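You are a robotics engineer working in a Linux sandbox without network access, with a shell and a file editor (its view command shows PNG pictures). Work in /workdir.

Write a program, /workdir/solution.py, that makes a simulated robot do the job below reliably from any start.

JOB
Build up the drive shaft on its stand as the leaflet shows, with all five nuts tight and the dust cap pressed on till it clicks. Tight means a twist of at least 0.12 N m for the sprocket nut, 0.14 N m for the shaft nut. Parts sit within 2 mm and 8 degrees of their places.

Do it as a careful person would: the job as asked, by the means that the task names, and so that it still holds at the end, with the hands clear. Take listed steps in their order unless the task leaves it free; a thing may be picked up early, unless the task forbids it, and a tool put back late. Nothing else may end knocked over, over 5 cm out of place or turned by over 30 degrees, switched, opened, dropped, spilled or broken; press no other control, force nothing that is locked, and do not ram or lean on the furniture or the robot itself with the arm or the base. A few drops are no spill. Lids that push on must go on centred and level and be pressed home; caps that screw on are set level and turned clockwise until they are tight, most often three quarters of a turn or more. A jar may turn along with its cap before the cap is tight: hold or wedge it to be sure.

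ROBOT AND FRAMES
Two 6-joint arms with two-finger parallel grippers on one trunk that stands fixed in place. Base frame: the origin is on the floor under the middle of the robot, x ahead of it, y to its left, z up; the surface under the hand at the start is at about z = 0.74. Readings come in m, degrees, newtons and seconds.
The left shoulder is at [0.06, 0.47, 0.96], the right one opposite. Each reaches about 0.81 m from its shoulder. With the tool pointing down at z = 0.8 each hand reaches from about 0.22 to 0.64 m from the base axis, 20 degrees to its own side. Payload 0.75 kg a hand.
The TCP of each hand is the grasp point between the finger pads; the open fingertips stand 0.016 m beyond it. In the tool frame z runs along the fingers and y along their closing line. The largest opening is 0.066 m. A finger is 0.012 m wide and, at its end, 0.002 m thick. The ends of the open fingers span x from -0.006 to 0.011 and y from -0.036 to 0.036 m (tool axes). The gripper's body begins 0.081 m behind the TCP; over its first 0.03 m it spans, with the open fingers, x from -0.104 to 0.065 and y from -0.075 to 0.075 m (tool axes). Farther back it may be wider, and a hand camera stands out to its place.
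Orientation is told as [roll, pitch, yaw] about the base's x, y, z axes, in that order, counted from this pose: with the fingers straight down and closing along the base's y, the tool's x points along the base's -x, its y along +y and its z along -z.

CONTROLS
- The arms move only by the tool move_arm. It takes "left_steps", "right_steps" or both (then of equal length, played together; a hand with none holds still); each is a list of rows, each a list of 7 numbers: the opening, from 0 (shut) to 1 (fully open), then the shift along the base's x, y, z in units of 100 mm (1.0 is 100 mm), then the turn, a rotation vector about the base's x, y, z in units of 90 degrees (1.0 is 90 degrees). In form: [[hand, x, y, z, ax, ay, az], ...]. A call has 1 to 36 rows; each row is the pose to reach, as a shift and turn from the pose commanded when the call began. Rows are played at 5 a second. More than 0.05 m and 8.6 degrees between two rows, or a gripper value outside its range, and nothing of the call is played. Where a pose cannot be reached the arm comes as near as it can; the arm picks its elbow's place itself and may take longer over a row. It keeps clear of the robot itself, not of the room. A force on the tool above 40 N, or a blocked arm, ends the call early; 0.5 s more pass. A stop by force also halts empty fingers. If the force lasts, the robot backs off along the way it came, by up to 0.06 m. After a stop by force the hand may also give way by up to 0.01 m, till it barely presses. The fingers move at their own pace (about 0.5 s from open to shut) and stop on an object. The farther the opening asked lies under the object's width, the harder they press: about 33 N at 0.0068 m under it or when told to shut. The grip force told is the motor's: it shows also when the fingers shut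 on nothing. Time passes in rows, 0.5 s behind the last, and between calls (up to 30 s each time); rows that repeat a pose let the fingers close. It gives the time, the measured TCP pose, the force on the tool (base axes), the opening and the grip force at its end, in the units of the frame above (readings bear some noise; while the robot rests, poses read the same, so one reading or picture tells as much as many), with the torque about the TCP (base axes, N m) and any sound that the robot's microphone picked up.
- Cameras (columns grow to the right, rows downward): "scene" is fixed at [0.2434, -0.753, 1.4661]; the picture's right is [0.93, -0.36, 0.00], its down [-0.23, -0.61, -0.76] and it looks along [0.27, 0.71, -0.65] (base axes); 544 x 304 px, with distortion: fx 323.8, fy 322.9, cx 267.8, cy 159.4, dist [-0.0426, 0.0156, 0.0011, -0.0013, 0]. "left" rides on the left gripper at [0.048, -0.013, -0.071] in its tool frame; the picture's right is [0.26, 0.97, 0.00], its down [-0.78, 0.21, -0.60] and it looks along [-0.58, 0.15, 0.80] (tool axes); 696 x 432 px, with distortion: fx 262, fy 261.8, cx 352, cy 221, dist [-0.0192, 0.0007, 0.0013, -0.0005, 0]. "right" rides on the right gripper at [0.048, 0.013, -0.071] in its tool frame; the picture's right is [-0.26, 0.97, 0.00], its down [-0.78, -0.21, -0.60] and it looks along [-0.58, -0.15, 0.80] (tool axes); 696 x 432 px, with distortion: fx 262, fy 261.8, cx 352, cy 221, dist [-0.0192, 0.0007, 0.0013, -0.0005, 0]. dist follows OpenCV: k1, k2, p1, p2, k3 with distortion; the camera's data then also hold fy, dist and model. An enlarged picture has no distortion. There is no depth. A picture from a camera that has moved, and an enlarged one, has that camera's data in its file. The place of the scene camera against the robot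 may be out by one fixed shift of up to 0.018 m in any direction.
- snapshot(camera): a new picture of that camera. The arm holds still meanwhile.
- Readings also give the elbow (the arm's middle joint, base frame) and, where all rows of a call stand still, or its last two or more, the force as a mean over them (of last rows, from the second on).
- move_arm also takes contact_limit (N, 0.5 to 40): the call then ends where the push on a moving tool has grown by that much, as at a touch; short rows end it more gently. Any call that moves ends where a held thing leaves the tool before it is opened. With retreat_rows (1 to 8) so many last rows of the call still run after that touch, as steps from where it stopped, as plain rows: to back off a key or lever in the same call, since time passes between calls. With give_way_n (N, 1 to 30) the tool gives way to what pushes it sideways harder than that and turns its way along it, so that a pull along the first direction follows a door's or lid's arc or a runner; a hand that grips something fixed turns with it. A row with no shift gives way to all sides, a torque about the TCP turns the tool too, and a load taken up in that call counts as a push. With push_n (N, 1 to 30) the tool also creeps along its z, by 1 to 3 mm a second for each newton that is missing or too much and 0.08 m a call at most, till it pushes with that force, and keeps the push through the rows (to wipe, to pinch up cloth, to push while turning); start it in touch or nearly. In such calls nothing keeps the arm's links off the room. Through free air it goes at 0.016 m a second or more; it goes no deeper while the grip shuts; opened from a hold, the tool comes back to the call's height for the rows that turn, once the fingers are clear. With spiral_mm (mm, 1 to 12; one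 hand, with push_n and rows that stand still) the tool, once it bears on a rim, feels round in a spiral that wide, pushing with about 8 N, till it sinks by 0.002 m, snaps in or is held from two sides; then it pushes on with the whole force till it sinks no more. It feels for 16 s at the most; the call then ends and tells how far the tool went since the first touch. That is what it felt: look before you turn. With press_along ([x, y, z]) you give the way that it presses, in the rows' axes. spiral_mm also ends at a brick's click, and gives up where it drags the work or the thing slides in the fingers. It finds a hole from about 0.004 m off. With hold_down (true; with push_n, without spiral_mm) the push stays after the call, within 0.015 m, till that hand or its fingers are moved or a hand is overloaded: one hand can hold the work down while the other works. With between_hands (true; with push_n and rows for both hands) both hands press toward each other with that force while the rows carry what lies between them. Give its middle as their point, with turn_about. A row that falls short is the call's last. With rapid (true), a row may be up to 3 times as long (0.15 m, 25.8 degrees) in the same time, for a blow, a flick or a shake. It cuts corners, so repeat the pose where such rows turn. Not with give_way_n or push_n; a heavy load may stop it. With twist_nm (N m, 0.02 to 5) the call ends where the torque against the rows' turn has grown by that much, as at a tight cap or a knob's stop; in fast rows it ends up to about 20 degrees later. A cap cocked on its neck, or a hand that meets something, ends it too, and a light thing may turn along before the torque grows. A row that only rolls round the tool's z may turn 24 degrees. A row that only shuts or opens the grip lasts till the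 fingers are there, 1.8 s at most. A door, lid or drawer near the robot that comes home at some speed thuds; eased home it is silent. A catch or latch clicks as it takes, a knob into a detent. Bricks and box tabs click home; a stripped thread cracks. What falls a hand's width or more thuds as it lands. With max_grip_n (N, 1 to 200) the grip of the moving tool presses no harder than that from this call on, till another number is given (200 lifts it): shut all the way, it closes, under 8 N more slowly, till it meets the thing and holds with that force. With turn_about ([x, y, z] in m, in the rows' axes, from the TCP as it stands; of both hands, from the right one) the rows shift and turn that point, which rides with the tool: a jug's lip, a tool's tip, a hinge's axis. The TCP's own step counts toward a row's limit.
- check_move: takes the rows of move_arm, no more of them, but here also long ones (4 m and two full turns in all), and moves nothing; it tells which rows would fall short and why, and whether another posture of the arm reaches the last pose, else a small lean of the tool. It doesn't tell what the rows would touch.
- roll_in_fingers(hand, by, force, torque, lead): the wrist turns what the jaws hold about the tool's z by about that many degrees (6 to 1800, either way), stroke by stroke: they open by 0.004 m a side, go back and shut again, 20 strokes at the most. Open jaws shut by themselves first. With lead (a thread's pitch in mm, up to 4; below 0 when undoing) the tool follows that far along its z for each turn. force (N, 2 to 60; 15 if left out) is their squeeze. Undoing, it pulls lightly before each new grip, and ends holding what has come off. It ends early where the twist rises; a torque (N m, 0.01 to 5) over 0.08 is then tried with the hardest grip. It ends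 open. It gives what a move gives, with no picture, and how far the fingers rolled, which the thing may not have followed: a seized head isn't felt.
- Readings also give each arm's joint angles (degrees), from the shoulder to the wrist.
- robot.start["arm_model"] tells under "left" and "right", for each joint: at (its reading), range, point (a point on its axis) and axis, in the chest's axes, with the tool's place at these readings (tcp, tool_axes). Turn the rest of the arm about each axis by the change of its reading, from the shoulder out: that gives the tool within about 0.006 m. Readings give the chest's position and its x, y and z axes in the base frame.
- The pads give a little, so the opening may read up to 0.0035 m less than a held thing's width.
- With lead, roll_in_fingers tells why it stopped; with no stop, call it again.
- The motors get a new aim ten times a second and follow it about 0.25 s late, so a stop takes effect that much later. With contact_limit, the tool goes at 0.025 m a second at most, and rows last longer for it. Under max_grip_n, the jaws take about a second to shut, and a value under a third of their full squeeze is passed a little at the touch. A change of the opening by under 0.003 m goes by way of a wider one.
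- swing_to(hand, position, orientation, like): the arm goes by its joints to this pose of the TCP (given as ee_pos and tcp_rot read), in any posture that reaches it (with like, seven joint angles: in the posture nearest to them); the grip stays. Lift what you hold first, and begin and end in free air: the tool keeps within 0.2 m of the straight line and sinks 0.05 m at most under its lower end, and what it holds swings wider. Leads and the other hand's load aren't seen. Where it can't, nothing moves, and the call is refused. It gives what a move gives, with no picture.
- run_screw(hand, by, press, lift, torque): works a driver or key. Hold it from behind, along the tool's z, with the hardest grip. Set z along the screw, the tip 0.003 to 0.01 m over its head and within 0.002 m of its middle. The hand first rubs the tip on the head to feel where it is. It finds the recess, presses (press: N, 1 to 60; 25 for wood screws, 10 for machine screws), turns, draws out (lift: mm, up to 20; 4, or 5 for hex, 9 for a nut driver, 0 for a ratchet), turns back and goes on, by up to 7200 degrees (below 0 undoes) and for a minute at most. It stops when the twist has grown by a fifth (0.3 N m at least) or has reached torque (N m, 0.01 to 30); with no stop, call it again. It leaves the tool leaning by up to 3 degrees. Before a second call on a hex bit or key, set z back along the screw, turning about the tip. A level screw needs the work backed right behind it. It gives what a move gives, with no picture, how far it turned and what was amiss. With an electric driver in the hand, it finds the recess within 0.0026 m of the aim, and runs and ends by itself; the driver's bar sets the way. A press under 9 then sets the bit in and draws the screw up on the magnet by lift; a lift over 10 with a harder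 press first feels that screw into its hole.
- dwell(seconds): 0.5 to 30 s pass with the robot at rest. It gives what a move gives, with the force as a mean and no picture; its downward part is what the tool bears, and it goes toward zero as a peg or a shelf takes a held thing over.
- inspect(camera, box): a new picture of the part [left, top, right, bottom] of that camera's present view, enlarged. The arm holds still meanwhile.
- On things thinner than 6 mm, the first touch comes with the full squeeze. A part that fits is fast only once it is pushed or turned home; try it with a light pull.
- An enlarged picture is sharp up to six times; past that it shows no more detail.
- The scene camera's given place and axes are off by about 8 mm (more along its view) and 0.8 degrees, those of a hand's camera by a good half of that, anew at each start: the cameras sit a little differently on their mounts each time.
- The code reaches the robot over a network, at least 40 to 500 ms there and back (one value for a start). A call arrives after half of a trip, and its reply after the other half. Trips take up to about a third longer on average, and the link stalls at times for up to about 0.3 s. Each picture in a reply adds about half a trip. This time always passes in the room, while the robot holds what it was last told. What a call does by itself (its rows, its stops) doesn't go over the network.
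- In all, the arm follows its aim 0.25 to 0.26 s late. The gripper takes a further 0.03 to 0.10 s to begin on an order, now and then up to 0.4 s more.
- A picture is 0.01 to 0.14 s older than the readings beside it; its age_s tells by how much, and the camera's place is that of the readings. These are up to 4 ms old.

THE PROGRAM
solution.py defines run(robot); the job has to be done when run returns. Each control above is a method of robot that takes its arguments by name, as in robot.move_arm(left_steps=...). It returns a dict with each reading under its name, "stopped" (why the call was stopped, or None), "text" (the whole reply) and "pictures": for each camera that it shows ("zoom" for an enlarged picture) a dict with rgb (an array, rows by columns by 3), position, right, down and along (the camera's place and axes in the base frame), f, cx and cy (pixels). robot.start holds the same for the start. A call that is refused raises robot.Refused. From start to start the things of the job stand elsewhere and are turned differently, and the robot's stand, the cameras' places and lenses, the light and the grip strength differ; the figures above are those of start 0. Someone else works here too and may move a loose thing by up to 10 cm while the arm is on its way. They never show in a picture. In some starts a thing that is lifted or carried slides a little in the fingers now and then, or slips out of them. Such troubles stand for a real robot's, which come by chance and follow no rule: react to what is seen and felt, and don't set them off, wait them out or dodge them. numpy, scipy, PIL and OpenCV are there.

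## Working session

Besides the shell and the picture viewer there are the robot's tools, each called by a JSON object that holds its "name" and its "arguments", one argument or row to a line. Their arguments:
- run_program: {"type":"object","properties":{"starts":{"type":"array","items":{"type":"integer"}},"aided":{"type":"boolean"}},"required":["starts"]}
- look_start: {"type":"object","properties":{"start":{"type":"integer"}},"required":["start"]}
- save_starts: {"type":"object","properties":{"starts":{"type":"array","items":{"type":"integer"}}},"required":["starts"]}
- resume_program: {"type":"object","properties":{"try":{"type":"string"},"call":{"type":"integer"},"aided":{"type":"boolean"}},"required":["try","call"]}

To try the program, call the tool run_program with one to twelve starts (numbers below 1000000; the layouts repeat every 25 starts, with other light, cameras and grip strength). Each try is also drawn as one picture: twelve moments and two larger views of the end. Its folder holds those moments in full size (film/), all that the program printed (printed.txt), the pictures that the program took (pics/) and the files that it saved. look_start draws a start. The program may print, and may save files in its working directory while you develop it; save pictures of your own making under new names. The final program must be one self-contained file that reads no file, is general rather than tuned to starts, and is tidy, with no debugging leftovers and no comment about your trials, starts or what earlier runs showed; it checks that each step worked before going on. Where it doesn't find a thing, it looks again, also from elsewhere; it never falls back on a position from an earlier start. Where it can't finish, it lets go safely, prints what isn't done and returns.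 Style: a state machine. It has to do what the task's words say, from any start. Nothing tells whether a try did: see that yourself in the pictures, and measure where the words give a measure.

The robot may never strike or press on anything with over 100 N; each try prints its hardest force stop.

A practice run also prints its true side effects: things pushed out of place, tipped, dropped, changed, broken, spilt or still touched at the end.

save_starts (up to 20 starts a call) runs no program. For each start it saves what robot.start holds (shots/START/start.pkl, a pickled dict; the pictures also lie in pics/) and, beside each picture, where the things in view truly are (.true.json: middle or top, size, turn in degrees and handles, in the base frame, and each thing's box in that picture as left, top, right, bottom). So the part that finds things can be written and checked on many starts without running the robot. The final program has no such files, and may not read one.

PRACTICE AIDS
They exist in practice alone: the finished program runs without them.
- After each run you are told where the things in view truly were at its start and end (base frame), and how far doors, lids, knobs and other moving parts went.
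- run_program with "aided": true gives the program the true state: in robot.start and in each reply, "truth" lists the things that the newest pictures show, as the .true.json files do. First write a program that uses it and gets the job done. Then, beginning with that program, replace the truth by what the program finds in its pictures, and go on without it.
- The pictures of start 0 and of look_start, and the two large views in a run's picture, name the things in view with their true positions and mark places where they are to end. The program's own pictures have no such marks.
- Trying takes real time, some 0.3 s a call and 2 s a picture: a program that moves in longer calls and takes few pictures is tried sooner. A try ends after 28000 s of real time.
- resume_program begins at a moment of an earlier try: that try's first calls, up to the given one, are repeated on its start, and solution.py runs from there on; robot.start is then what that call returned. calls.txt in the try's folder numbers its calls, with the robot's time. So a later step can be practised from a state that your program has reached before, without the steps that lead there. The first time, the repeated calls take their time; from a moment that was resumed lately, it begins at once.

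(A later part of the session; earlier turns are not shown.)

```bash
cd /workdir && cat src/d_fit.py src/e_kin.py src/f_arm.py
```

```text
# ----------------------------------------------------------------------------
# Pictures, and fitting shapes to the edges in them
# ----------------------------------------------------------------------------

class Frame:
    """A pose to be fitted, with what is known of it beforehand (shift and turn, outer axes)."""

    def __init__(self, T, shift=0.0, tilt=0.0, spin=None, height=None):
        self.T = T.copy()
        self.loosen(shift, tilt, spin, height)

    def loosen(self, shift=0.0, tilt=0.0, spin=None, height=None):
        self.prior = self.T.copy()
        spread = np.array([shift, shift, shift if height is None else height,
                           tilt, tilt, tilt if spin is None else spin])
        self.free = bool(spread.any())
        self.weight = np.diag(1 / np.maximum(spread, 1e-6) ** 2)
        self.covariance = np.diag(spread ** 2)


class Body:
    """A shape that rides on a frame. One that is not matched only hides others, by its margin."""

    def __init__(self, shape, frame, offset=None, matched=True, margin=-0.08 * MM):
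        self.shape, self.frame, self.matched, self.margin = shape, frame, matched, margin
        self.offset = np.eye(4) if offset is None else offset

    @property
    def T(self):
        return self.frame.T @ self.offset


class View:
    """A picture whose camera (axes right, down, along) rides on a frame."""

    def __init__(self, picture, frame, offset=None):
        self.rgb = np.ascontiguousarray(picture["rgb"])
        self.frame = frame
        self.offset = np.eye(4) if offset is None else offset
        self.f = np.array([picture["f"], picture.get("fy", picture["f"])], float)
        self.centre = np.array([picture["cx"], picture["cy"]], float)
        self.dist = np.array(picture.get("dist", np.zeros(5)), float)
        self.size = np.array(self.rgb.shape[1::-1])
        self.tensors = {}

    @property
    def T(self):
        return self.frame.T @ self.offset

    def distortion(self, xy):
        k1, k2, p1, p2, k3 = self.dist
        x, y = xy[..., 0], xy[..., 1]
        r2 = np.minimum(x * x + y * y, 4)
        bend = r2 * (k1 + r2 * (k2 + r2 * k3))
        return np.stack([x * bend + 2 * p1 * x * y + p2 * (r2 + 2 * x * x),
                         y * bend + 2 * p2 * x * y + p1 * (r2 + 2 * y * y)], -1)

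    def project(self, points):
        local = carry(inv(self.T), points)
        xy = local[..., :2] / np.maximum(local[..., 2:], 1e-3)
        if self.dist.any():
            xy = xy + self.distortion(xy)
        return xy * self.f + self.centre

    def rays(self, pixels):
        seen = xy = (np.asarray(pixels, float) - self.centre) / self.f
        for _ in range(4):
            xy = seen - self.distortion(xy)
        return unit(np.concatenate([xy, np.ones_like(xy[..., :1])], -1)) @ self.T[:3, :3].T

    def on_level(self, pixels, height):
        rays, eye = self.rays(pixels), self.T[:3, 3]
        return eye + rays * (height - eye[2]) / np.minimum(rays[..., 2:], -1e-3)

    def inside(self, pixels, border=3):
        return ((pixels > border) & (pixels < self.size - 1 - border)).all(-1)

    def scale_at(self, point):
        """Pixels to the metre at this point."""
        return self.f[0] / max(carry(inv(self.T), point)[2], 0.02)

    def sample(self, image, pixels):
        grid = np.asarray(pixels, np.float32).reshape(len(pixels), -1, 2)
        return cv2.remap(image, grid, None, cv2.INTER_LINEAR, borderMode=cv2.BORDER_REPLICATE)

    def tensor(self, blur):
        """Products of the colour gradients (xx, xy, yy), in units of the picture's grain."""
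        if blur not in self.tensors:
            image = cv2.GaussianBlur(np.log(self.rgb.astype(np.float32) + 30), (0, 0), blur)
            gx, gy = (cv2.Scharr(image, cv2.CV_32F, *order, scale=blur / 32) for order in ((1, 0), (0, 1)))
            tensor = np.dstack([(gx * gx).sum(2), (gx * gy).sum(2), (gy * gy).sum(2)])
            grain = np.percentile((tensor[..., 0] + tensor[..., 2])[::4, ::4], 40)
            self.tensors[blur] = tensor / (4 * grain + 0.008 ** 2)
        return self.tensors[blur]

    def edge_strength(self, pixels, normals, blur):
        """How strong an edge runs across each normal; pixels is (points, samples, 2)."""
        xx, xy, yy = np.moveaxis(self.sample(self.tensor(blur), pixels), -1, 0)
        nx, ny = normals[:, :1], normals[:, 1:]
        across = nx * nx * xx + 2 * nx * ny * xy + ny * ny * yy
        return np.sqrt(np.maximum(across - 4 * (xx + yy - across), 0))


def visible_edges(view, body, bodies):
    """A body's edge points that the view can see: points, pixels, picture normals, gradients."""
    camera, T = view.T, body.T
    eye = camera[:3, 3]
    points, tangents = body.shape.edges(carry(inv(T), eye))
    points, tangents = carry(T, points), tangents @ T[:3, :3].T
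    keep = view.inside(view.project(points)) & ((points - eye) @ camera[:3, 2] > 0.02)
    keep &= np.abs((unit(points - eye) * tangents).sum(1)) < 0.98
    for other in bodies:
        if keep.any():
            back = inv(other.T)
            keep[keep] = ~other.shape.hides(carry(back, points[keep]), carry(back, eye), other.margin)
    points, tangents = points[keep], tangents[keep]
    pixels = view.project(points)
    run = unit(view.project(points + 1e-4 * tangents) - pixels)
    normals = np.c_[-run[:, 1], run[:, 0]]
    local = carry(inv(camera), points)
    scaled = normals * view.f
    gradient = np.c_[scaled, -(scaled * local[:, :2]).sum(1) / local[:, 2]] / local[:, 2:]
    return points, pixels, normals, gradient @ camera[:3, :3].T


def edges_across(view, pixels, normals, reach, count=5):
    """The strongest edges within reach pixels along each normal: their offsets and strengths (0 to 1)."""
    blur = 0.8 if reach < 9 else 1.3 if reach < 25 else 2.2
    stride = 0.5 if reach < 9 else 1.0
    steps = np.arange(-math.ceil(reach) - 1, math.ceil(reach) + 1.1, stride)
    grid = pixels[:, None] + normals[:, None] * steps[None, :, None]
    profile = view.edge_strength(grid, normals, blur) * view.inside(grid, 1)
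    before, here, after = profile[:, :-2], profile[:, 1:-1], profile[:, 2:]
    peaks = np.where((here > before) & (here >= after), here, 0)
    places = steps[1:-1] + stride * 0.5 * (before - after) / np.minimum(before - 2 * here + after, -1e-6)
    best = np.argsort(-peaks, 1)[:, :count]
    strength = np.take_along_axis(peaks, best, 1)
    return np.take_along_axis(places, best, 1), strength ** 2 / (strength ** 2 + 3 * strength + 2)


def pose_jacobian(points, gradient, frame):
    return np.c_[gradient, np.cross(points - frame.T[:3, 3], gradient)]


def fit(views, bodies, reaches, ties=()):
    """Moves the free frames till the bodies' edges lie on the pictures' edges.

    One round is made for each reach (how far to search, in metres at the body). A tie
    (frame, other, relative pose, spreads) holds two frames softly together.
    """
    frames = list({id(x.frame): x.frame for x in [*views, *bodies] if x.frame.free}.values())
    slot = {id(frame): slice(6 * k, 6 * k + 6) for k, frame in enumerate(frames)}
    size = 6 * len(frames)
    for reach in reaches:
        rows = []
        for view, body in itertools.product(views, bodies):
            if not body.matched or not (body.frame.free or view.frame.free) or body.frame is view.frame:
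                continue
            points, pixels, normals, gradient = visible_edges(view, body, bodies)
            if len(points) == 0:
                continue
            scale = view.scale_at(points.mean(0))
            span = float(np.clip(reach * scale, 2.5, 70))
            J = np.zeros((len(points), size))
            for frame, sign in ((body.frame, 1), (view.frame, -1)):
                if frame.free:
                    J[:, slot[id(frame)]] += sign * pose_jacobian(points, gradient, frame)
            floor = max(0.6, 0.07 * MM * scale)
            rows.append((J, *edges_across(view, pixels, normals, span),
                         np.tile([span, floor], (len(points), 1))))
        if not rows:
            return
        J, places, strength, widths = (np.vstack(column) for column in zip(*rows))
        prior, pull = prior_terms(frames, slot, ties)
        step = np.zeros(size)
        for share in np.geomspace(0.45, 0.16, 7):
            width = np.maximum(widths[:, :1] * share, widths[:, 1:])
            match = strength * np.exp(-0.5 * ((places - (J @ step)[:, None]) / width) ** 2)
            match /= (match.sum(1, keepdims=True) + 0.12) * (2.0 * width) ** 2
            information = prior + J.T @ (J * match.sum(1, keepdims=True))
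            step = np.linalg.solve(information, pull + J.T @ (match * places).sum(1))
        covariance = np.linalg.inv(information)
        for frame in frames:
            where = slot[id(frame)]
            frame.T, frame.covariance = nudged(frame.T, step[where]), covariance[where, where]


def prior_terms(frames, slot, ties):
    size = 6 * len(frames)
    prior, pull = np.zeros((size, size)), np.zeros(size)
    for frame in frames:
        where = slot[id(frame)]
        prior[where, where] = frame.weight
        pull[where] = frame.weight @ difference(frame.prior, frame.T)
    for frame, other, relative, spread in ties:
        wanted = other.T @ relative
        axes = np.kron(np.eye(2), other.T[:3, :3].T)
        J = np.zeros((6, size))
        if frame.free:
            J[:, slot[id(frame)]] = np.eye(6)
        if other.free:
            J[:, slot[id(other)]] = -np.eye(6)
            J[:3, slot[id(other)]][:, 3:] = skew(wanted[:3, 3] - other.T[:3, 3])
        J = axes @ J / np.asarray(spread)[:, None]
        prior += J.T @ J
        pull += J.T @ (axes @ difference(wanted, frame.T) / spread)
    return prior, pull


def agreement(views, body, bodies, tolerance=0.2 * MM):
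    """How well a body's visible edges are borne out (0 to 1), and how many points say so."""
    marks = [np.zeros(0)]
    for view in views:
        points, pixels, normals, _ = visible_edges(view, body, bodies)
        if len(points):
            width = max(0.9, tolerance * view.scale_at(points.mean(0)))
            places, strength = edges_across(view, pixels, normals, min(3 * width, 8.9))
            marks.append((strength * np.exp(-0.5 * (places / width) ** 2)).max(1))
    marks = np.concatenate(marks)
    return float(marks.sum() / (len(marks) + 5)), len(marks)


# ----------------------------------------------------------------------------
# Arm kinematics. A hand's frame lies between its fingertips, with the tool's axes
# ----------------------------------------------------------------------------

SIDES = {"left": 1, "right": -1}
UPPER_ARM, FOREARM, WRIST, ELBOW_SET = 0.3059, 0.3, 0.1997, 11.25 * DEG
LOWEST = np.array([-175, -104, 13, -175, -105, -175]) * DEG
HIGHEST = np.array([175, 70, 178, 175, 126, 175]) * DEG
EASY_LOWEST = np.array([-160, -90, 32, -160, 14, -165]) * DEG
EASY_HIGHEST = np.array([160, 66, 150, 160, 118, 165]) * DEG
TCP_TO_HAND = pose(None, [0.0034, 0, 0.018])
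TOOL_DOWN = np.diag([-1.0, 1.0, -1.0])


def shoulder(hand):
    return np.array([0.06, 0.47 * SIDES[hand], 0.96])


def turn_y(angle):
    return turn([0, angle, 0])


def chain(hand, q):
    """The hand's pose at these joint angles, and a point on each joint's axis with its direction."""
    waist = turn_z(q[0])
    forearm = waist @ turn_y(q[1] + q[2])
    rolled = forearm @ turn_z(q[3])
    R = rolled @ turn_y(q[4]) @ turn_z(q[5])
    base = shoulder(hand)
    elbow = base + UPPER_ARM * (waist @ turn_y(q[1] + ELBOW_SET))[:, 2]
    wrist = elbow + FOREARM * forearm[:, 2]
    points = np.array([base, base, elbow, wrist, wrist, wrist])
    axes = np.array([UP, waist[:, 1], waist[:, 1], forearm[:, 2], rolled[:, 1], R[:, 2]])
    return pose(R, wrist + WRIST * R[:, 2]) @ TCP_TO_HAND, points, axes


def jacobian(hand, q):
    T, points, axes = chain(hand, q)
    return np.vstack([np.cross(axes, T[:3, 3] - points).T, axes.T])


def solve_joints(hand, T):
    """Joint angles that put the hand at T with the wrist bent forward; None where there are none."""
    T = T @ inv(TCP_TO_HAND)
    wrist = T[:3, 3] - WRIST * T[:3, 2] - shoulder(hand)
    bend = (wrist @ wrist - UPPER_ARM ** 2 - FOREARM ** 2) / (2 * UPPER_ARM * FOREARM)
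    if abs(bend) >= 1:
        return None
    bend = math.acos(bend)
    lean = math.atan2(norm(wrist[:2]), wrist[2])
    lean -= math.atan2(FOREARM * math.sin(bend), UPPER_ARM + FOREARM * math.cos(bend))
    R = (turn_z(heading(wrist)) @ turn_y(lean + bend)).T @ T[:3, :3]
    q = np.array([heading(wrist), lean - ELBOW_SET, bend + ELBOW_SET,
                  heading(R[:2, 2]), math.acos(min(R[2, 2], 1)), heading(R[2, :2] * [-1, 1])])
    return q if (q > LOWEST).all() and (q < HIGHEST).all() else None


def read_joints(reply, hand):
    side = -SIDES[hand]
    return np.delete(reply[hand + "_joint angles"], 2) * DEG * [side, 1, 1, side, 1, side]


def read_hand(reply, hand):
    R = Rotation.from_euler("xyz", reply[hand + "_tcp_rot"], degrees=True).as_matrix()
    return pose(R @ TOOL_DOWN, reply[hand + "_ee_pos"]) @ TCP_TO_HAND


def read_camera(picture):
    u, _, v = np.linalg.svd(np.array([picture["right"], picture["down"], picture["along"]], float).T)
    return pose(u @ v, picture["position"])


def nominal_mount(hand):
    """The pose of the hand's camera in the hand's frame, as the robot tells it."""
    side = SIDES[hand]
    right, ahead = np.array([0.256 * side, 0.9667, 0]), np.array([-0.577, 0.1527 * side, 0.8024])
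    return inv(TCP_TO_HAND) @ read_camera({"position": [0.048, -0.0129 * side, -0.0704],
                                           "right": right, "down": np.cross(ahead, right), "along": ahead})


class ArmModel:
    """Where a hand truly is at given readings: errors of the joints' zeros, the base and the tool."""

    SPREAD = np.r_[np.array([1.5, 1.0, 1.0, 3.5, 1.7, 4.0]) * DEG,
                   [2 * MM] * 3, [0.2 * DEG] * 3, [1.5 * MM] * 3, [0.35 * DEG] * 3]

    def __init__(self, hand, errors=np.zeros(18)):
        self.hand, self.errors, self.zeros = hand, errors, errors[:6]
        self.base = shifted(turned_about(np.eye(4), shoulder(hand), errors[9:12]), errors[6:9])
        self.tool = nudged(np.eye(4), errors[12:])

    def hand_at(self, q):
        return self.base @ chain(self.hand, q + self.zeros)[0] @ self.tool

    def joints_for(self, T):
        q = solve_joints(self.hand, inv(self.base) @ T @ inv(self.tool))
        return None if q is None else q - self.zeros

    def easy_joints(self, T):
        """Joint angles for T that keep away from the stretched elbow, the straight wrist and the stops."""
        q = self.joints_for(T)
        return q if q is not None and (q > EASY_LOWEST).all() and (q < EASY_HIGHEST).all() else None


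# ----------------------------------------------------------------------------
# Driving an arm. Each joint sticks within a band, so its aim has to lead it
# ----------------------------------------------------------------------------

STICKING = np.array([0.2, 0.8, 0.33, 0.12, 0.12, 0.08]) * DEG
FULL_OPENING = 66 * MM
FINGERS = {side: finger_shape(side) for side in (-1, 1)}


class Trouble(Exception):
    """A step did not work; the state machine decides what comes next."""


class Arm:
    def __init__(self, robot, hand):
        self.robot, self.hand, self.model = robot, hand, ArmModel(hand)
        self.mount = self.told_mount = nominal_mount(hand)
        self.first_picture = robot.start["pictures"][hand]
        self.note(robot.start)
        self.aim = self.q.copy()
        self.lead = np.array([-STICKING, STICKING])
        self.way = np.zeros(6)
        self.opening = 1.0
        self.held, self.hold = None, None

    def note(self, reply):
        self.reply, self.q = reply, read_joints(reply, self.hand)
        self.refine(read_hand(reply, self.hand))
        self.gap = reply[self.hand + "_finger_gap"]
        self.squeeze = reply[self.hand + "_grasp_force"]
        self.force = np.array(reply.get(self.hand + "_mean force", reply[self.hand + "_ft_force"]))
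        self.torque = np.array(reply[self.hand + "_wrist_torque"])

    def refine(self, told):
        """The joint angles are told coarsely; a told pose of the hand gives them more finely."""
        J = jacobian(self.hand, self.q) * np.array([1, 1, 1, 0.3, 0.3, 0.3])[:, None]
        miss = difference(told, chain(self.hand, self.q)[0]) * [1, 1, 1, 0.3, 0.3, 0.3]
        self.q = self.q + np.linalg.solve(J.T @ J + 1e-5 * np.eye(6), J.T @ miss)

    @property
    def T(self):
        return self.model.hand_at(self.q)

    def joints_for(self, T):
        q = self.model.joints_for(T)
        if q is None:
            raise Trouble(f"the {self.hand} arm cannot reach {T[:3, 3].round(3)}")
        return q

    def leading(self, way):
        return self.lead.mean(0) + way * (self.lead[1] - self.lead[0]) / 2

    def send(self, aims, openings=None, **options):
        """Plays joint aims as rows; tells why the robot stopped early, if it did."""
        openings = [self.opening] * len(aims) if openings is None else openings
        steps, last = [], self.aim
        for aim, opening in zip(aims, openings):
            size = difference(self.tool_pose(aim), self.tool_pose(last))
            count = math.ceil(max(norm(size[:3]) / 0.046, norm(size[3:]) / (8.2 * DEG), 1))
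            steps += [(last + (aim - last) * (k + 1) / count, opening) for k in range(count)]
            last = aim
        for first in range(0, len(steps), 36):
            origin, part = self.tool_pose(self.aim), steps[first:first + 36]
            rows = [[float(opening), *(difference(self.tool_pose(aim), origin) * ([10] * 3 + [2 / math.pi] * 3))]
                    for aim, opening in part]
            self.note(self.robot.move_arm(**{self.hand + "_steps": rows}, **options))
            self.aim, self.opening = part[-1]
            if self.reply["stopped"]:
                self.way = np.zeros(6)
                self.aim = self.q + self.leading(self.way)
                return self.reply["stopped"]
        return None

    def tool_pose(self, q):
        return chain(self.hand, q)[0] @ inv(TCP_TO_HAND)

    def follow(self, path, learn=True, **options):
        """Moves through these joint angles, one a row, and learns from where the joints come to rest."""
        path, start, before = np.array(path), self.q, self.way.copy()
        aims = []
        for k, q in enumerate(path):
            ahead = path[min(k + 2, len(path) - 1)] - (path[k - 1] if k else start)
            self.way = np.where(np.abs(ahead) > 0.025 * DEG, np.sign(ahead), self.way)
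            if k == 0 and (self.way != before)[:3].any() and np.abs(path[-1] - start).max() < 15 * DEG:
                aims.append(start + self.leading(0.8 * self.way))
            aims.append(q + self.leading(self.way))
        asked = path[-1] - start
        self.way = np.where(np.abs(asked) > 0.025 * DEG, self.way, 0.5 * self.way)
        aims[-1] = path[-1] + self.leading(self.way)
        stopped = self.send(aims, **options)
        if learn and not stopped:
            self.learn(asked, path[-1] - self.q, before)
        return stopped

    def learn(self, asked, missing, before):
        size = np.abs(asked).max()
        for j in np.flatnonzero(np.abs(self.way) == 1):
            change = float(np.clip(missing[j], -2.5 * DEG, 2.5 * DEG))
            if size < 2 * DEG and abs(change) < 0.3 * DEG:
                change *= 0.55
            self.lead[:, j] += change
            if size < 3 * DEG and self.way[j] != before[j] and j < 3:
                width = np.clip(self.lead[1, j] - self.lead[0, j] + 0.6 * change * self.way[j],
                                1.2 * STICKING[j], 3 * STICKING[j])
                side = int(self.way[j] > 0)
                self.lead[1 - side, j] = self.lead[side, j] - width * self.way[j]

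    def straight(self, T, pace=0.025, start=None):
        """The joint angles along a straight way to T, gentle at both ends; pace is the longest step."""
        start = self.T if start is None else start
        step = difference(T, start)
        shares = eased(max(norm(step[:3]) / pace, norm(step[3:]) / (6.5 * DEG)))
        return [self.joints_for(nudged(start, share * step)) for share in shares]

    def sweep(self, corners):
        """The joint angles along turns of all joints from corner to corner."""
        path, start = [], self.q
        for q in corners:
            size = difference(chain(self.hand, q)[0], chain(self.hand, start)[0])
            rows = max(norm(size[:3]) / 0.04, norm(size[3:]) / (8 * DEG), np.abs(q - start).max() / (12 * DEG))
            path += [start + share * (q - start) for share in eased(rows)]
            start = q
        return path

    def move(self, T, pace=0.025, within=None, **options):
        stopped = self.follow(self.straight(T, pace), **options)
        if within and not stopped:
            self.settle(T, within)
        return stopped

    def settle(self, T, within):
        """Corrects till the hand rests near T, mostly by the joints that stick least.

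        within gives the leeway in mm: across the fingers, along their closing line and in height.
        """
        level = turn_z(math.pi / 2 - heading(T[:, 1]))
        weight = np.kron(np.eye(2), level) / np.r_[np.array(within) * MM, [0.6 * DEG] * 3][:, None]
        for _ in range(6):
            miss = weight @ difference(T, self.T)
            if np.abs(miss).max() < 1:
                return True
            J = weight @ jacobian(self.hand, self.q + self.model.zeros)
            options = []
            for held in ([], [1], [2], [1, 2]):
                free = [j for j in range(6) if j not in held]
                step = np.zeros(6)
                step[free] = np.linalg.solve(J[:, free].T @ J[:, free] + np.eye(len(free)) / (2 * DEG) ** 2,
                                             J[:, free].T @ miss)
                turning_back = sum(step[j] * self.way[j] < 0 for j in (1, 2))
                options.append((norm(miss - J @ step) ** 2 + 0.1 * len(free) + 0.25 * turning_back, step))
            if self.follow([self.q + min(options, key=lambda option: option[0])[1]]):
                break
        return False

    def set_gap(self, gap, **options):
        opening = float(np.clip(gap / FULL_OPENING, 0, 1))
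        self.send([self.aim] * 2, [opening] * 2, **options)

    def rest(self, seconds):
        self.note(self.robot.dwell(seconds=seconds))

    def fingers(self, frame, matched=False):
        return [Body(shape, frame, pose(None, [0, side * self.gap / 2, 0]), matched,
                     -0.2 * MM if matched else 0.5 * MM) for side, shape in FINGERS.items()]

    def look(self, centre=None, radius=None):
        """A picture from the hand's camera, enlarged about a sphere if one is given; its frame is the hand's."""
        if centre is None:
            picture = dict(self.robot.snapshot(camera=self.hand)["pictures"][self.hand])
            picture.update(cx=picture["cx"] - 0.5, cy=picture["cy"] - 0.5)
        else:
            wide = View(self.first_picture, Frame(self.T), self.mount)
            middle = wide.project(centre)
            oblique = 1 + 0.6 * norm((middle - wide.centre) / wide.f) ** 2
            share = np.clip(radius * wide.scale_at(centre) * oblique / (wide.size[1] / 2), 1 / 6, 1)
            half = share * wide.size / 2
            middle = np.clip(middle, half, wide.size - half)
            box = np.r_[middle - half, middle + half].round()
            picture = self.robot.inspect(camera=self.hand, box=[int(x) for x in box])["pictures"]["zoom"]
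        self.refine(read_camera(picture) @ inv(self.told_mount))
        view = View(picture, Frame(self.T), self.mount)
        view.arm, view.q, view.fingers, view.picture = self, self.q, self.fingers(view.frame), picture
        return view

    def measure_mount(self):
        """Finds how the camera sits on the hand from the look of the fingers."""
        self.set_gap(0.6 * FULL_OPENING)
        view = self.look(self.T[:3, 3], 0.034)
        fingers = self.fingers(Frame(np.eye(4)), matched=True)
        view.offset, results = np.eye(4), []
        for shift in itertools.product((-4 * MM, 4 * MM), repeat=3):
            view.frame = Frame(self.told_mount, 5 * MM, 0.35 * DEG)
            view.frame.T = shifted(self.told_mount, shift)
            fit([view], fingers, np.array([6, 4, 2, 1, 0.5]) * MM)
            results.append((np.mean([agreement([view], body, fingers)[0] for body in fingers]), view.frame.T))
        score, mount = max(results, key=lambda result: result[0])
        self.set_gap(FULL_OPENING)
        if score > 0.45:
            self.mount = mount
        return score > 0.45


def eased(rows):
    """Shares of a way, one a row, for so many full steps and a gentle start and end."""
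    count = max(1, math.ceil(rows + min(rows, 2.0) * 0.75))
    speeds = np.minimum(np.minimum(np.arange(count), np.arange(count)[::-1]) + 1.0, 2.5)
    return np.cumsum(speeds) / speeds.sum()


def hand_pose(place, azimuth, lean=0.0):
    """The fingers point down, leaned out toward azimuth, and close across that direction."""
    return pose(turn_z(azimuth) @ turn_y(-lean) @ TOOL_DOWN, place)


def viewing_pose(arm, target, azimuth, dip, distance, roll=0.0, raised=0.0):
    """A pose of the hand whose camera sees target from this direction, raised above the picture's middle."""
    R = hand_pose(target, azimuth, 55 * DEG - dip + raised)[:3, :3] @ turn_z(roll)
    eye = target - distance * (along(azimuth) * math.cos(dip) - UP * math.sin(dip))
    return pose(R, eye - R @ arm.mount[:3, 3])
```

```bash
cd /workdir && cat src/g_stand.py src/h_space.py src/i_cell.py
```

```text
# ----------------------------------------------------------------------------
# The stand, which also serves as the gauge on which both arms are calibrated
# ----------------------------------------------------------------------------

TABLE_TOP, MAT_TOP = 0.740, 0.751
PLATE, SHAFT = plate_shape(), shaft_shape()


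def plan_view(view, low, high, height, cell):
    """The picture laid flat on a level: its colours, which cells it shows, and the cells' places."""
    x, y = np.meshgrid(np.arange(low[0], high[0], cell), np.arange(low[1], high[1], cell), indexing="ij")
    places = np.dstack([x, y, np.full(x.shape, height)])
    pixels = view.project(places)
    ahead = (places - view.T[:3, 3]) @ view.T[:3, 2] > 0.05
    return view.sample(view.rgb, pixels).astype(np.float32), view.inside(pixels) & ahead, places


def spot_plate(view):
    """Where the picture shows a blue patch of the plate's size."""
    cell = 4 * MM
    colours, shown, places = plan_view(view, (0.25, -0.35), (0.8, 0.4), MAT_TOP + 16 * MM, cell)
    red, green, blue = np.moveaxis(colours, -1, 0)
    bluish = (shown & (blue > 1.12 * green) & (blue > 1.45 * red)).astype(np.float32)
    inner = cv2.blur(bluish, (round(0.15 / cell), round(0.12 / cell)))
    outer = cv2.blur(bluish, (round(0.21 / cell), round(0.18 / cell)))
    score = cv2.GaussianBlur(1.5 * inner - outer, (0, 0), 2)
    return places[np.unravel_index(score.argmax(), score.shape)] * [1, 1, 0] + MAT_TOP * UP


class Stand:
    """The stand's pose (its foot on the mat), and the hands' poses as sighted against it."""

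    def __init__(self, arms):
        self.arms, self.T, self.flats, self.sightings = arms, None, 0.0, []

    def bodies(self, frame=None):
        frame = frame or Frame(self.T)
        return [Body(PLATE, frame), Body(SHAFT, frame, pose(turn_z(self.flats)))]

    def point(self, height):
        return self.T[:3, 3] + height * UP

    def sight(self, view, doubt, guess=None):
        """Fits the view to the stand; doubt is how far off the stand may appear. Tells the agreement."""
        stand, hand = self.T if guess is None else guess, view.frame.T
        centre = stand[:3, 3] + 0.03 * UP
        results = []
        for spin in (0, -1, 1) if doubt > 10 * MM else (0,):
            frame = Frame(pose(stand[:3, :3], centre), doubt, doubt / 0.25)
            frame.T = nudged(frame.T, np.array([0, 0, 0, 0, 0, spin * doubt / 0.25]))
            plate, shaft = (Body(b.shape, frame, pose(None, -0.03 * UP) @ b.offset) for b in self.bodies(frame))
            bodies = [plate, shaft, *view.fingers]
            shaft.matched = False
            fit([view], bodies, np.geomspace(max(doubt, 4 * MM), 2 * MM, 5))
            shaft.matched = True
            fit([view], bodies, np.array([6, 3, 1.5, 0.8, 0.8]) * MM)
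            results.append((min(agreement([view], body, bodies, 0.4 * MM)[0] for body in (plate, shaft)), frame))
        score, frame = max(results, key=lambda result: result[0])
        if score > 0.25:
            seen = frame.T @ pose(None, -0.03 * UP)
            self.T = pose(turn_z(heading(seen[:, 0])), [*seen[:2, 3], MAT_TOP]) if self.T is None else self.T
            lever = np.eye(6)
            lever[:3, 3:] = -skew(hand[:3, 3] - frame.T[:3, 3])
            covariance = 2 * lever @ frame.covariance @ lever.T + np.diag([0.4 * MM] * 3 + [0.1 * DEG] * 3) ** 2
            self.sightings.append((view.arm, view.q, inv(seen) @ hand, np.linalg.inv(np.linalg.cholesky(covariance))))
            self.calibrate()
        return score

    def calibrate(self):
        """Finds the arms' errors and the stand's place that explain all sightings best."""
        arms = list(self.arms.values())

        def unpack(x):
            models = {arm: ArmModel(arm.hand, x[18 * k:18 * k + 18] * ArmModel.SPREAD) for k, arm in enumerate(arms)}
            return models, pose(turn_z(x[-1] * 5 * DEG), [*x[-3:-1] * 0.1, MAT_TOP])

        def misses(x):
            models, stand = unpack(x)
            rows = [weight @ difference(stand @ seen, models[arm].hand_at(q))
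                    for arm, q, seen, weight in self.sightings]
            return np.concatenate([row / (1 + row @ row / 25) ** 0.25 for row in rows] + [x[:-3], 0.2 * x[-1:]])

        x = np.r_[np.concatenate([arm.model.errors / ArmModel.SPREAD for arm in arms]),
                  self.T[:2, 3] / 0.1, heading(self.T[:, 0]) / (5 * DEG)]
        models, self.T = unpack(least_squares(misses, x, max_nfev=8, ftol=1e-3).x)
        for arm in arms:
            arm.model = models[arm]


# ----------------------------------------------------------------------------
# Keeping clear: points on the robot against boxes and drums in the room
# ----------------------------------------------------------------------------

def box(low, high, T=np.eye(4)):
    """An obstacle: its pose, and its radius and half widths."""
    low, high = np.array(low, float), np.array(high, float)
    return T @ pose(None, (low + high) / 2), np.r_[9.0, (high - low) / 2]


def rod(a, b, radius):
    return pose(swing(UP, unit(b - a)), (a + b) / 2), np.array([radius] * 3 + [norm(b - a) / 2 + radius / 2])


def obstacles_of(shape, T):
    return [(T @ place, size) for place, size in shape.hulls]


def skin(low, high, step):
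    """Points over the faces of a box."""
    grid = np.array(list(itertools.product(*(np.linspace(a, b, math.ceil((b - a) / step) + 1)
                                             for a, b in zip(low, high)))))
    return grid[((grid == low) | (grid == high)).any(1)]


def skin_of(shape):
    """Points on a shape's outer rims."""
    points = []
    for place, (radius, _, _, half) in shape.hulls:
        count = max(6, round(radius / (1.5 * MM)))
        points += [place[:3, 3] + [*at, z] for at in around(radius, count) for z in (-half, half)]
    return np.array(points)


RAIL = np.array([[-32, -78, -118], [27, 78, -78]]) * MM
CAMERA = np.array([[25, -32, -108], [66, 32, -82]]) * MM
MOTOR = np.array([[-44, -26, -240], [27, 26, -110]]) * MM
BRACKET = np.array([[-112, -26, -152], [-40, 26, -106]]) * MM


def hand_skin():
    bracket = skin(*BRACKET, 13 * MM)
    bracket = bracket[bracket[:, 2] == BRACKET[1, 2]] - np.outer(
        bracket[bracket[:, 2] == BRACKET[1, 2], 0] - BRACKET[0, 0], [0, 0, 0.33])
    return np.vstack([skin(*RAIL, 20 * MM), skin(*CAMERA, 16 * MM), skin(*MOTOR, 27 * MM),
                      bracket, bracket - [0, 0, 0.02], bracket[bracket[:, 0] < -0.09] - [0, 0, 0.045]])


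def finger_skin():
    points = []
    for back in (0, 3, 6, 10, 15, 21, 28, 36, 45, 55, 66, 78):
        wide = min(back, 66)
        across = np.linspace(-5 - 0.365 * wide, 5 + 0.19 * back, 4 if back < 40 else 5)
        points += [[x, y, -back] for x in across for y in (0.1 * back, 1.6 + 0.44 * back)]
    return np.array(points) * MM


HAND_SKIN, FINGER_SKIN = hand_skin(), finger_skin()


def fingers_skin(gap):
    one = FINGER_SKIN + [0, gap / 2, 0]
    return np.vstack([one, one * [1, -1, 1]])


def forearm_skin(hand, q):
    _, (_, _, elbow, wrist, _, _), _ = chain(hand, q)
    across = swing(UP, unit(wrist - elbow))
    ring = np.array([[*at, 0] for at in around(0.035, 6)]) @ across.T
    return (np.linspace(wrist, elbow, 9)[:, None] + ring).reshape(-1, 3)


def arm_obstacles(arm, q=None):
    q = arm.q if q is None else q
    T, (_, base, elbow, wrist, _, _) = arm.model.hand_at(q), chain(arm.hand, q + arm.model.zeros)[1]
    wide = arm.gap / 2
    return [rod(base, elbow, 0.05), rod(elbow, wrist, 0.04), *(box(*part, T) for part in (RAIL, CAMERA, MOTOR, BRACKET)),
            box([-0.03, -wide - 0.036, -0.08], [0.02, wide + 0.036, -0.035], T),
            box([-0.018, -wide - 0.017, -0.035], [0.012, wide + 0.017, 0], T)]


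class Space:
    def __init__(self, obstacles):
        self.back = np.array([inv(T) for T, _ in obstacles])
        self.size = np.array([size for _, size in obstacles])

    def distances(self, points, which=slice(None)):
        back, size = self.back[which], self.size[which, None]
        local = np.abs(points @ back[:, :3, :3].transpose(0, 2, 1) + back[:, None, :3, 3])
        flat = np.maximum(np.hypot(local[..., 0], local[..., 1]) - size[..., 0],
                          (local[..., :2] - size[..., 1:3]).max(-1))
        tall = local[..., 2] - size[..., 3]
        return np.where((flat > 0) & (tall > 0), np.hypot(flat, tall), np.maximum(flat, tall))

    def clearance(self, points, enough=0.05):
        """The least distance from these points to an obstacle, told up to enough."""
        middle = (points.min(0) + points.max(0)) / 2
        near = self.distances(middle[None])[:, 0] < norm(points.max(0) - middle) + enough
        return min(float(self.distances(points, near).min()), enough) if near.any() else enough

    def room(self, arm, q, gap, load=None, enough=0.05):
        """The clearance of the arm at q: that of the fingers with their load, and that of the rest."""
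        T = arm.model.hand_at(q)
        tips = fingers_skin(gap) if load is None else np.vstack([fingers_skin(gap), load])
        rest = min(self.clearance(carry(T, HAND_SKIN), enough),
                   self.clearance(forearm_skin(arm.hand, q + arm.model.zeros), enough))
        return self.clearance(carry(T, tips), enough), rest


def find_way(space, arm, goal, load=None, margin=0.025):
    """Joint angles to pass through on the way to goal, with the arm clear all along; None if none are found."""
    def room(q):
        return min(space.room(arm, q, arm.gap, load, margin))

    ends = [(arm.model.hand_at(q), room(q)) for q in (arm.q, goal)]

    def clear(a, b):
        size = difference(arm.model.hand_at(b), arm.model.hand_at(a))
        count = math.ceil(max(norm(size[:3]) + 0.2 * norm(size[3:]), 0.4 * np.abs(b - a).max()) / 0.018) + 1
        for share in sorted((np.arange(count) + 1) / count, key=lambda share: abs(share - 0.5)):
            q = a + share * (b - a)
            place = arm.model.hand_at(q)[:3, 3]
            if room(q) < min(margin, *(min(0.7 * had, had - 1e-3) + 0.15 * norm(place - T[:3, 3]) for T, had in ends)):
                return False
        return True

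    def exits(T):
        inward = unit((shoulder(arm.hand) - T[:3, 3]) * [1, 1, 0])
        ways = [UP, unit(UP + inward), -T[:3, 2], unit(0.3 * UP - T[:3, 2] * [1, 1, 0])]
        return [arm.model.easy_joints(shifted(T, length * way)) for length in (0.06, 0.13, 0.21) for way in ways]

    lofty = [np.array([q[0], lift * DEG, 105 * DEG, *q[3:]]) for q in (arm.q, goal) for lift in (-15, 10)]
    stops = [arm.q, goal] + [q for q in exits(ends[0][0]) + exits(ends[1][0]) + lofty if q is not None]
    lengths = np.abs((np.array(stops)[:, None] - stops) * [1.5, 1.5, 1.2, 0.6, 0.6, 0.5]).max(2) + 0.12
    checked = set()
    while True:
        before = dijkstra(lengths, indices=1, return_predecessors=True)[1]
        if before[0] < 0:
            return None
        way = [0]
        while way[-1] != 1:
            way.append(before[way[-1]])
        for a, b in zip(way, way[1:]):
            if (a, b) not in checked and not clear(stops[a], stops[b]):
                lengths[a, b] = lengths[b, a] = np.inf
                break
            checked.add((a, b))
        else:
            return [stops[k] for k in way[1:]]


# ----------------------------------------------------------------------------
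# What is known of the workplace, and moving about in it
# ----------------------------------------------------------------------------

class Kind:
    """A sort of part. Fingers take it across width, with their ends above floor (mm).

    period is the turn after which it looks the same (None if round); faces says that
    the fingers need flats, reversible that either end may be up.
    """

    def __init__(self, name, shape, width, floor, period=None, faces=False, reversible=False):
        self.name, self.shape, self.width, self.floor = name, shape, width * MM, floor * MM
        self.period, self.faces, self.reversible = period and period * DEG, faces, reversible
        self.skin = skin_of(shape)
        self.height, self.radius = self.skin[:, 2].max(), np.hypot(*self.skin[:, :2].T).max()


BEARING = Kind("ball bearing", bearing_shape(), 40, 0, reversible=True)
SHORT_SPACER = Kind("short spacer", ring_shape(12.5, 12, 8.8, 0.5, 0.8), 25, 0, reversible=True)
LONG_SPACER = Kind("long spacer", ring_shape(12.5, 22, 8.8, 0.5, 0.8), 25, 5, reversible=True)
DISC_HUB = Kind("red disc hub", hub_shape(37, 31, 3, 13.5, 1.2), 28, 7.5, 180)
DISC = Kind("brake disc", disc_shape(), 46, 3, 90)
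CLAMP = Kind("clamp plate", clamp_shape(), 25.6, 2.5)
SPROCKET_HUB = Kind("blue sprocket hub", hub_shape(47, 38, 4, 21, 1), 28, 7.5, 180)
SPROCKET = Kind("chain sprocket", sprocket_shape(), 46, 3, 90)
SPROCKET_NUT = Kind("sprocket nut", nut_shape(17.3, 25, 4.4, 4.6), 17.3, 11, 60, faces=True)
WASHER = Kind("shaft washer", ring_shape(17, 3, 6.4, 0.4, 0), 34, -4, reversible=True)
SHAFT_NUT = Kind("shaft nut", nut_shape(19, 10, 6.4), 19, -0.5, 60, faces=True, reversible=True)
CAP = Kind("dust cap", cap_shape(), 28, 6)

BOARD = np.array([[-0.21, -0.36, -0.011], [0.13, 0.36, 0.0]])
GAUGING = [(-65, 30, 0.21, 0, 0), (-80, 15, 0.32, -10, 20), (-50, 45, 0.28, -60, 0),
           (-25, 30, 0.33, 60, 15), (-5, 20, 0.21, -10, 15)]


class Part:
    def __init__(self, kind, T):
        self.kind, self.T, self.mounted = kind, T, False

    @property
    def centre(self):
        return carry(self.T, self.kind.height / 2 * UP)


class Cell:
    def __init__(self, robot):
        self.robot = robot
        self.arms = {hand: Arm(robot, hand) for hand in SIDES}
        self.stand = Stand(self.arms)
        self.parts = []

    def other(self, arm):
        return next(other for other in self.arms.values() if other is not arm)

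    def fixtures(self):
        stand = self.stand.T
        leaflet = stand @ pose(turn_y(15 * DEG), [0.183, 0, TABLE_TOP - MAT_TOP])
        return [box([-1, -2, 0], [2, 2, TABLE_TOP]), box([-1, -1, 0], [0.19, 1, 0.84]), box(*BOARD, stand),
                box([0, -0.33, 0], [0.2, 0.28, 0.35], leaflet),
                *(rod(shoulder(hand) - 0.2 * UP, shoulder(hand), 0.09) for hand in SIDES),
                *obstacles_of(PLATE, stand), *obstacles_of(SHAFT, stand)]

    def space(self, arm=None, without=None):
        """The obstacles: the fixtures, the parts but one, and the arm that is not this one."""
        obstacles = self.fixtures() + (arm_obstacles(self.other(arm)) if arm else [])
        for part in self.parts:
            if part is not without and not any(each.held is part for each in self.arms.values()):
                obstacles += obstacles_of(part.kind.shape, part.T)
        return Space(obstacles)

    def scenery(self, without=None):
        """The stand and the parts at rest as bodies that only hide others."""
        rest = Frame(np.eye(4))
        bodies = [Body(body.shape, rest, body.T, False, 0.7 * MM) for body in self.stand.bodies()]
        return bodies + [Body(part.kind.shape, rest, part.T, False, 0.7 * MM) for part in self.parts
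                         if part is not without and not any(each.held is part for each in self.arms.values())]

    def travel(self, arm, T, gap=None):
        goal = arm.joints_for(T)
        load = carry(arm.hold, arm.held.kind.skin) if arm.held else None
        way = find_way(self.space(arm), arm, goal, load)
        if way is None and not self.parked(self.other(arm)):
            self.park(self.other(arm))
            way = find_way(self.space(arm), arm, goal, load)
        if way is None:
            raise Trouble(f"no clear way for the {arm.hand} arm")
        if gap is not None:
            arm.opening = min(gap / FULL_OPENING, 1.0)
        stopped = arm.follow(arm.sweep(way))
        if stopped:
            raise Trouble(f"the {arm.hand} arm was stopped on its way: {stopped}")

    def parked(self, arm):
        return norm(arm.T[:3, 3] - own_side(arm, *PARKING)[:3, 3]) < 0.04

    def park(self, arm):
        if not self.parked(arm):
            way = find_way(self.space(arm), arm, arm.joints_for(own_side(arm, *PARKING)))
            if way is None or arm.follow(arm.sweep(way)):
                raise Trouble(f"the {arm.hand} arm cannot draw back")


PARKING = (0.27, 0.56, 1.05, 10, 0)


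def own_side(arm, x, y, z, azimuth, lean):
    """A pose given for the left hand (angles in degrees), mirrored for the right one."""
    side = SIDES[arm.hand]
    return hand_pose([x, y * side, z], azimuth * side * DEG, lean * DEG)


def calibrate(cell):
    """Finds the stand and measures the errors of both arms on it. Returns the wide views taken."""
    stand, views = cell.stand, []
    for arm in cell.arms.values():
        arm.follow(arm.sweep([arm.joints_for(own_side(arm, *PARKING))]))
        arm.measure_mount()
    for arm in cell.arms.values():
        side = SIDES[arm.hand]
        arm.follow(arm.sweep([arm.joints_for(own_side(arm, 0.30, 0.10, 1.0, -20, 0))]))
        view = arm.look()
        stand.sight(view, 25 * MM, pose(None, spot_plate(view)))
        for k, (azimuth, dip, distance, roll, raised) in enumerate(GAUGING):
            cell.travel(arm, viewing_pose(arm, stand.point(0.07), azimuth * side * DEG, dip * DEG, distance,
                                          roll * side * DEG, raised * DEG))
            stand.sight(arm.look(stand.point(0.07), 0.125), 20 * MM if k < 2 else 8 * MM)
        cell.park(arm)
    return views
```

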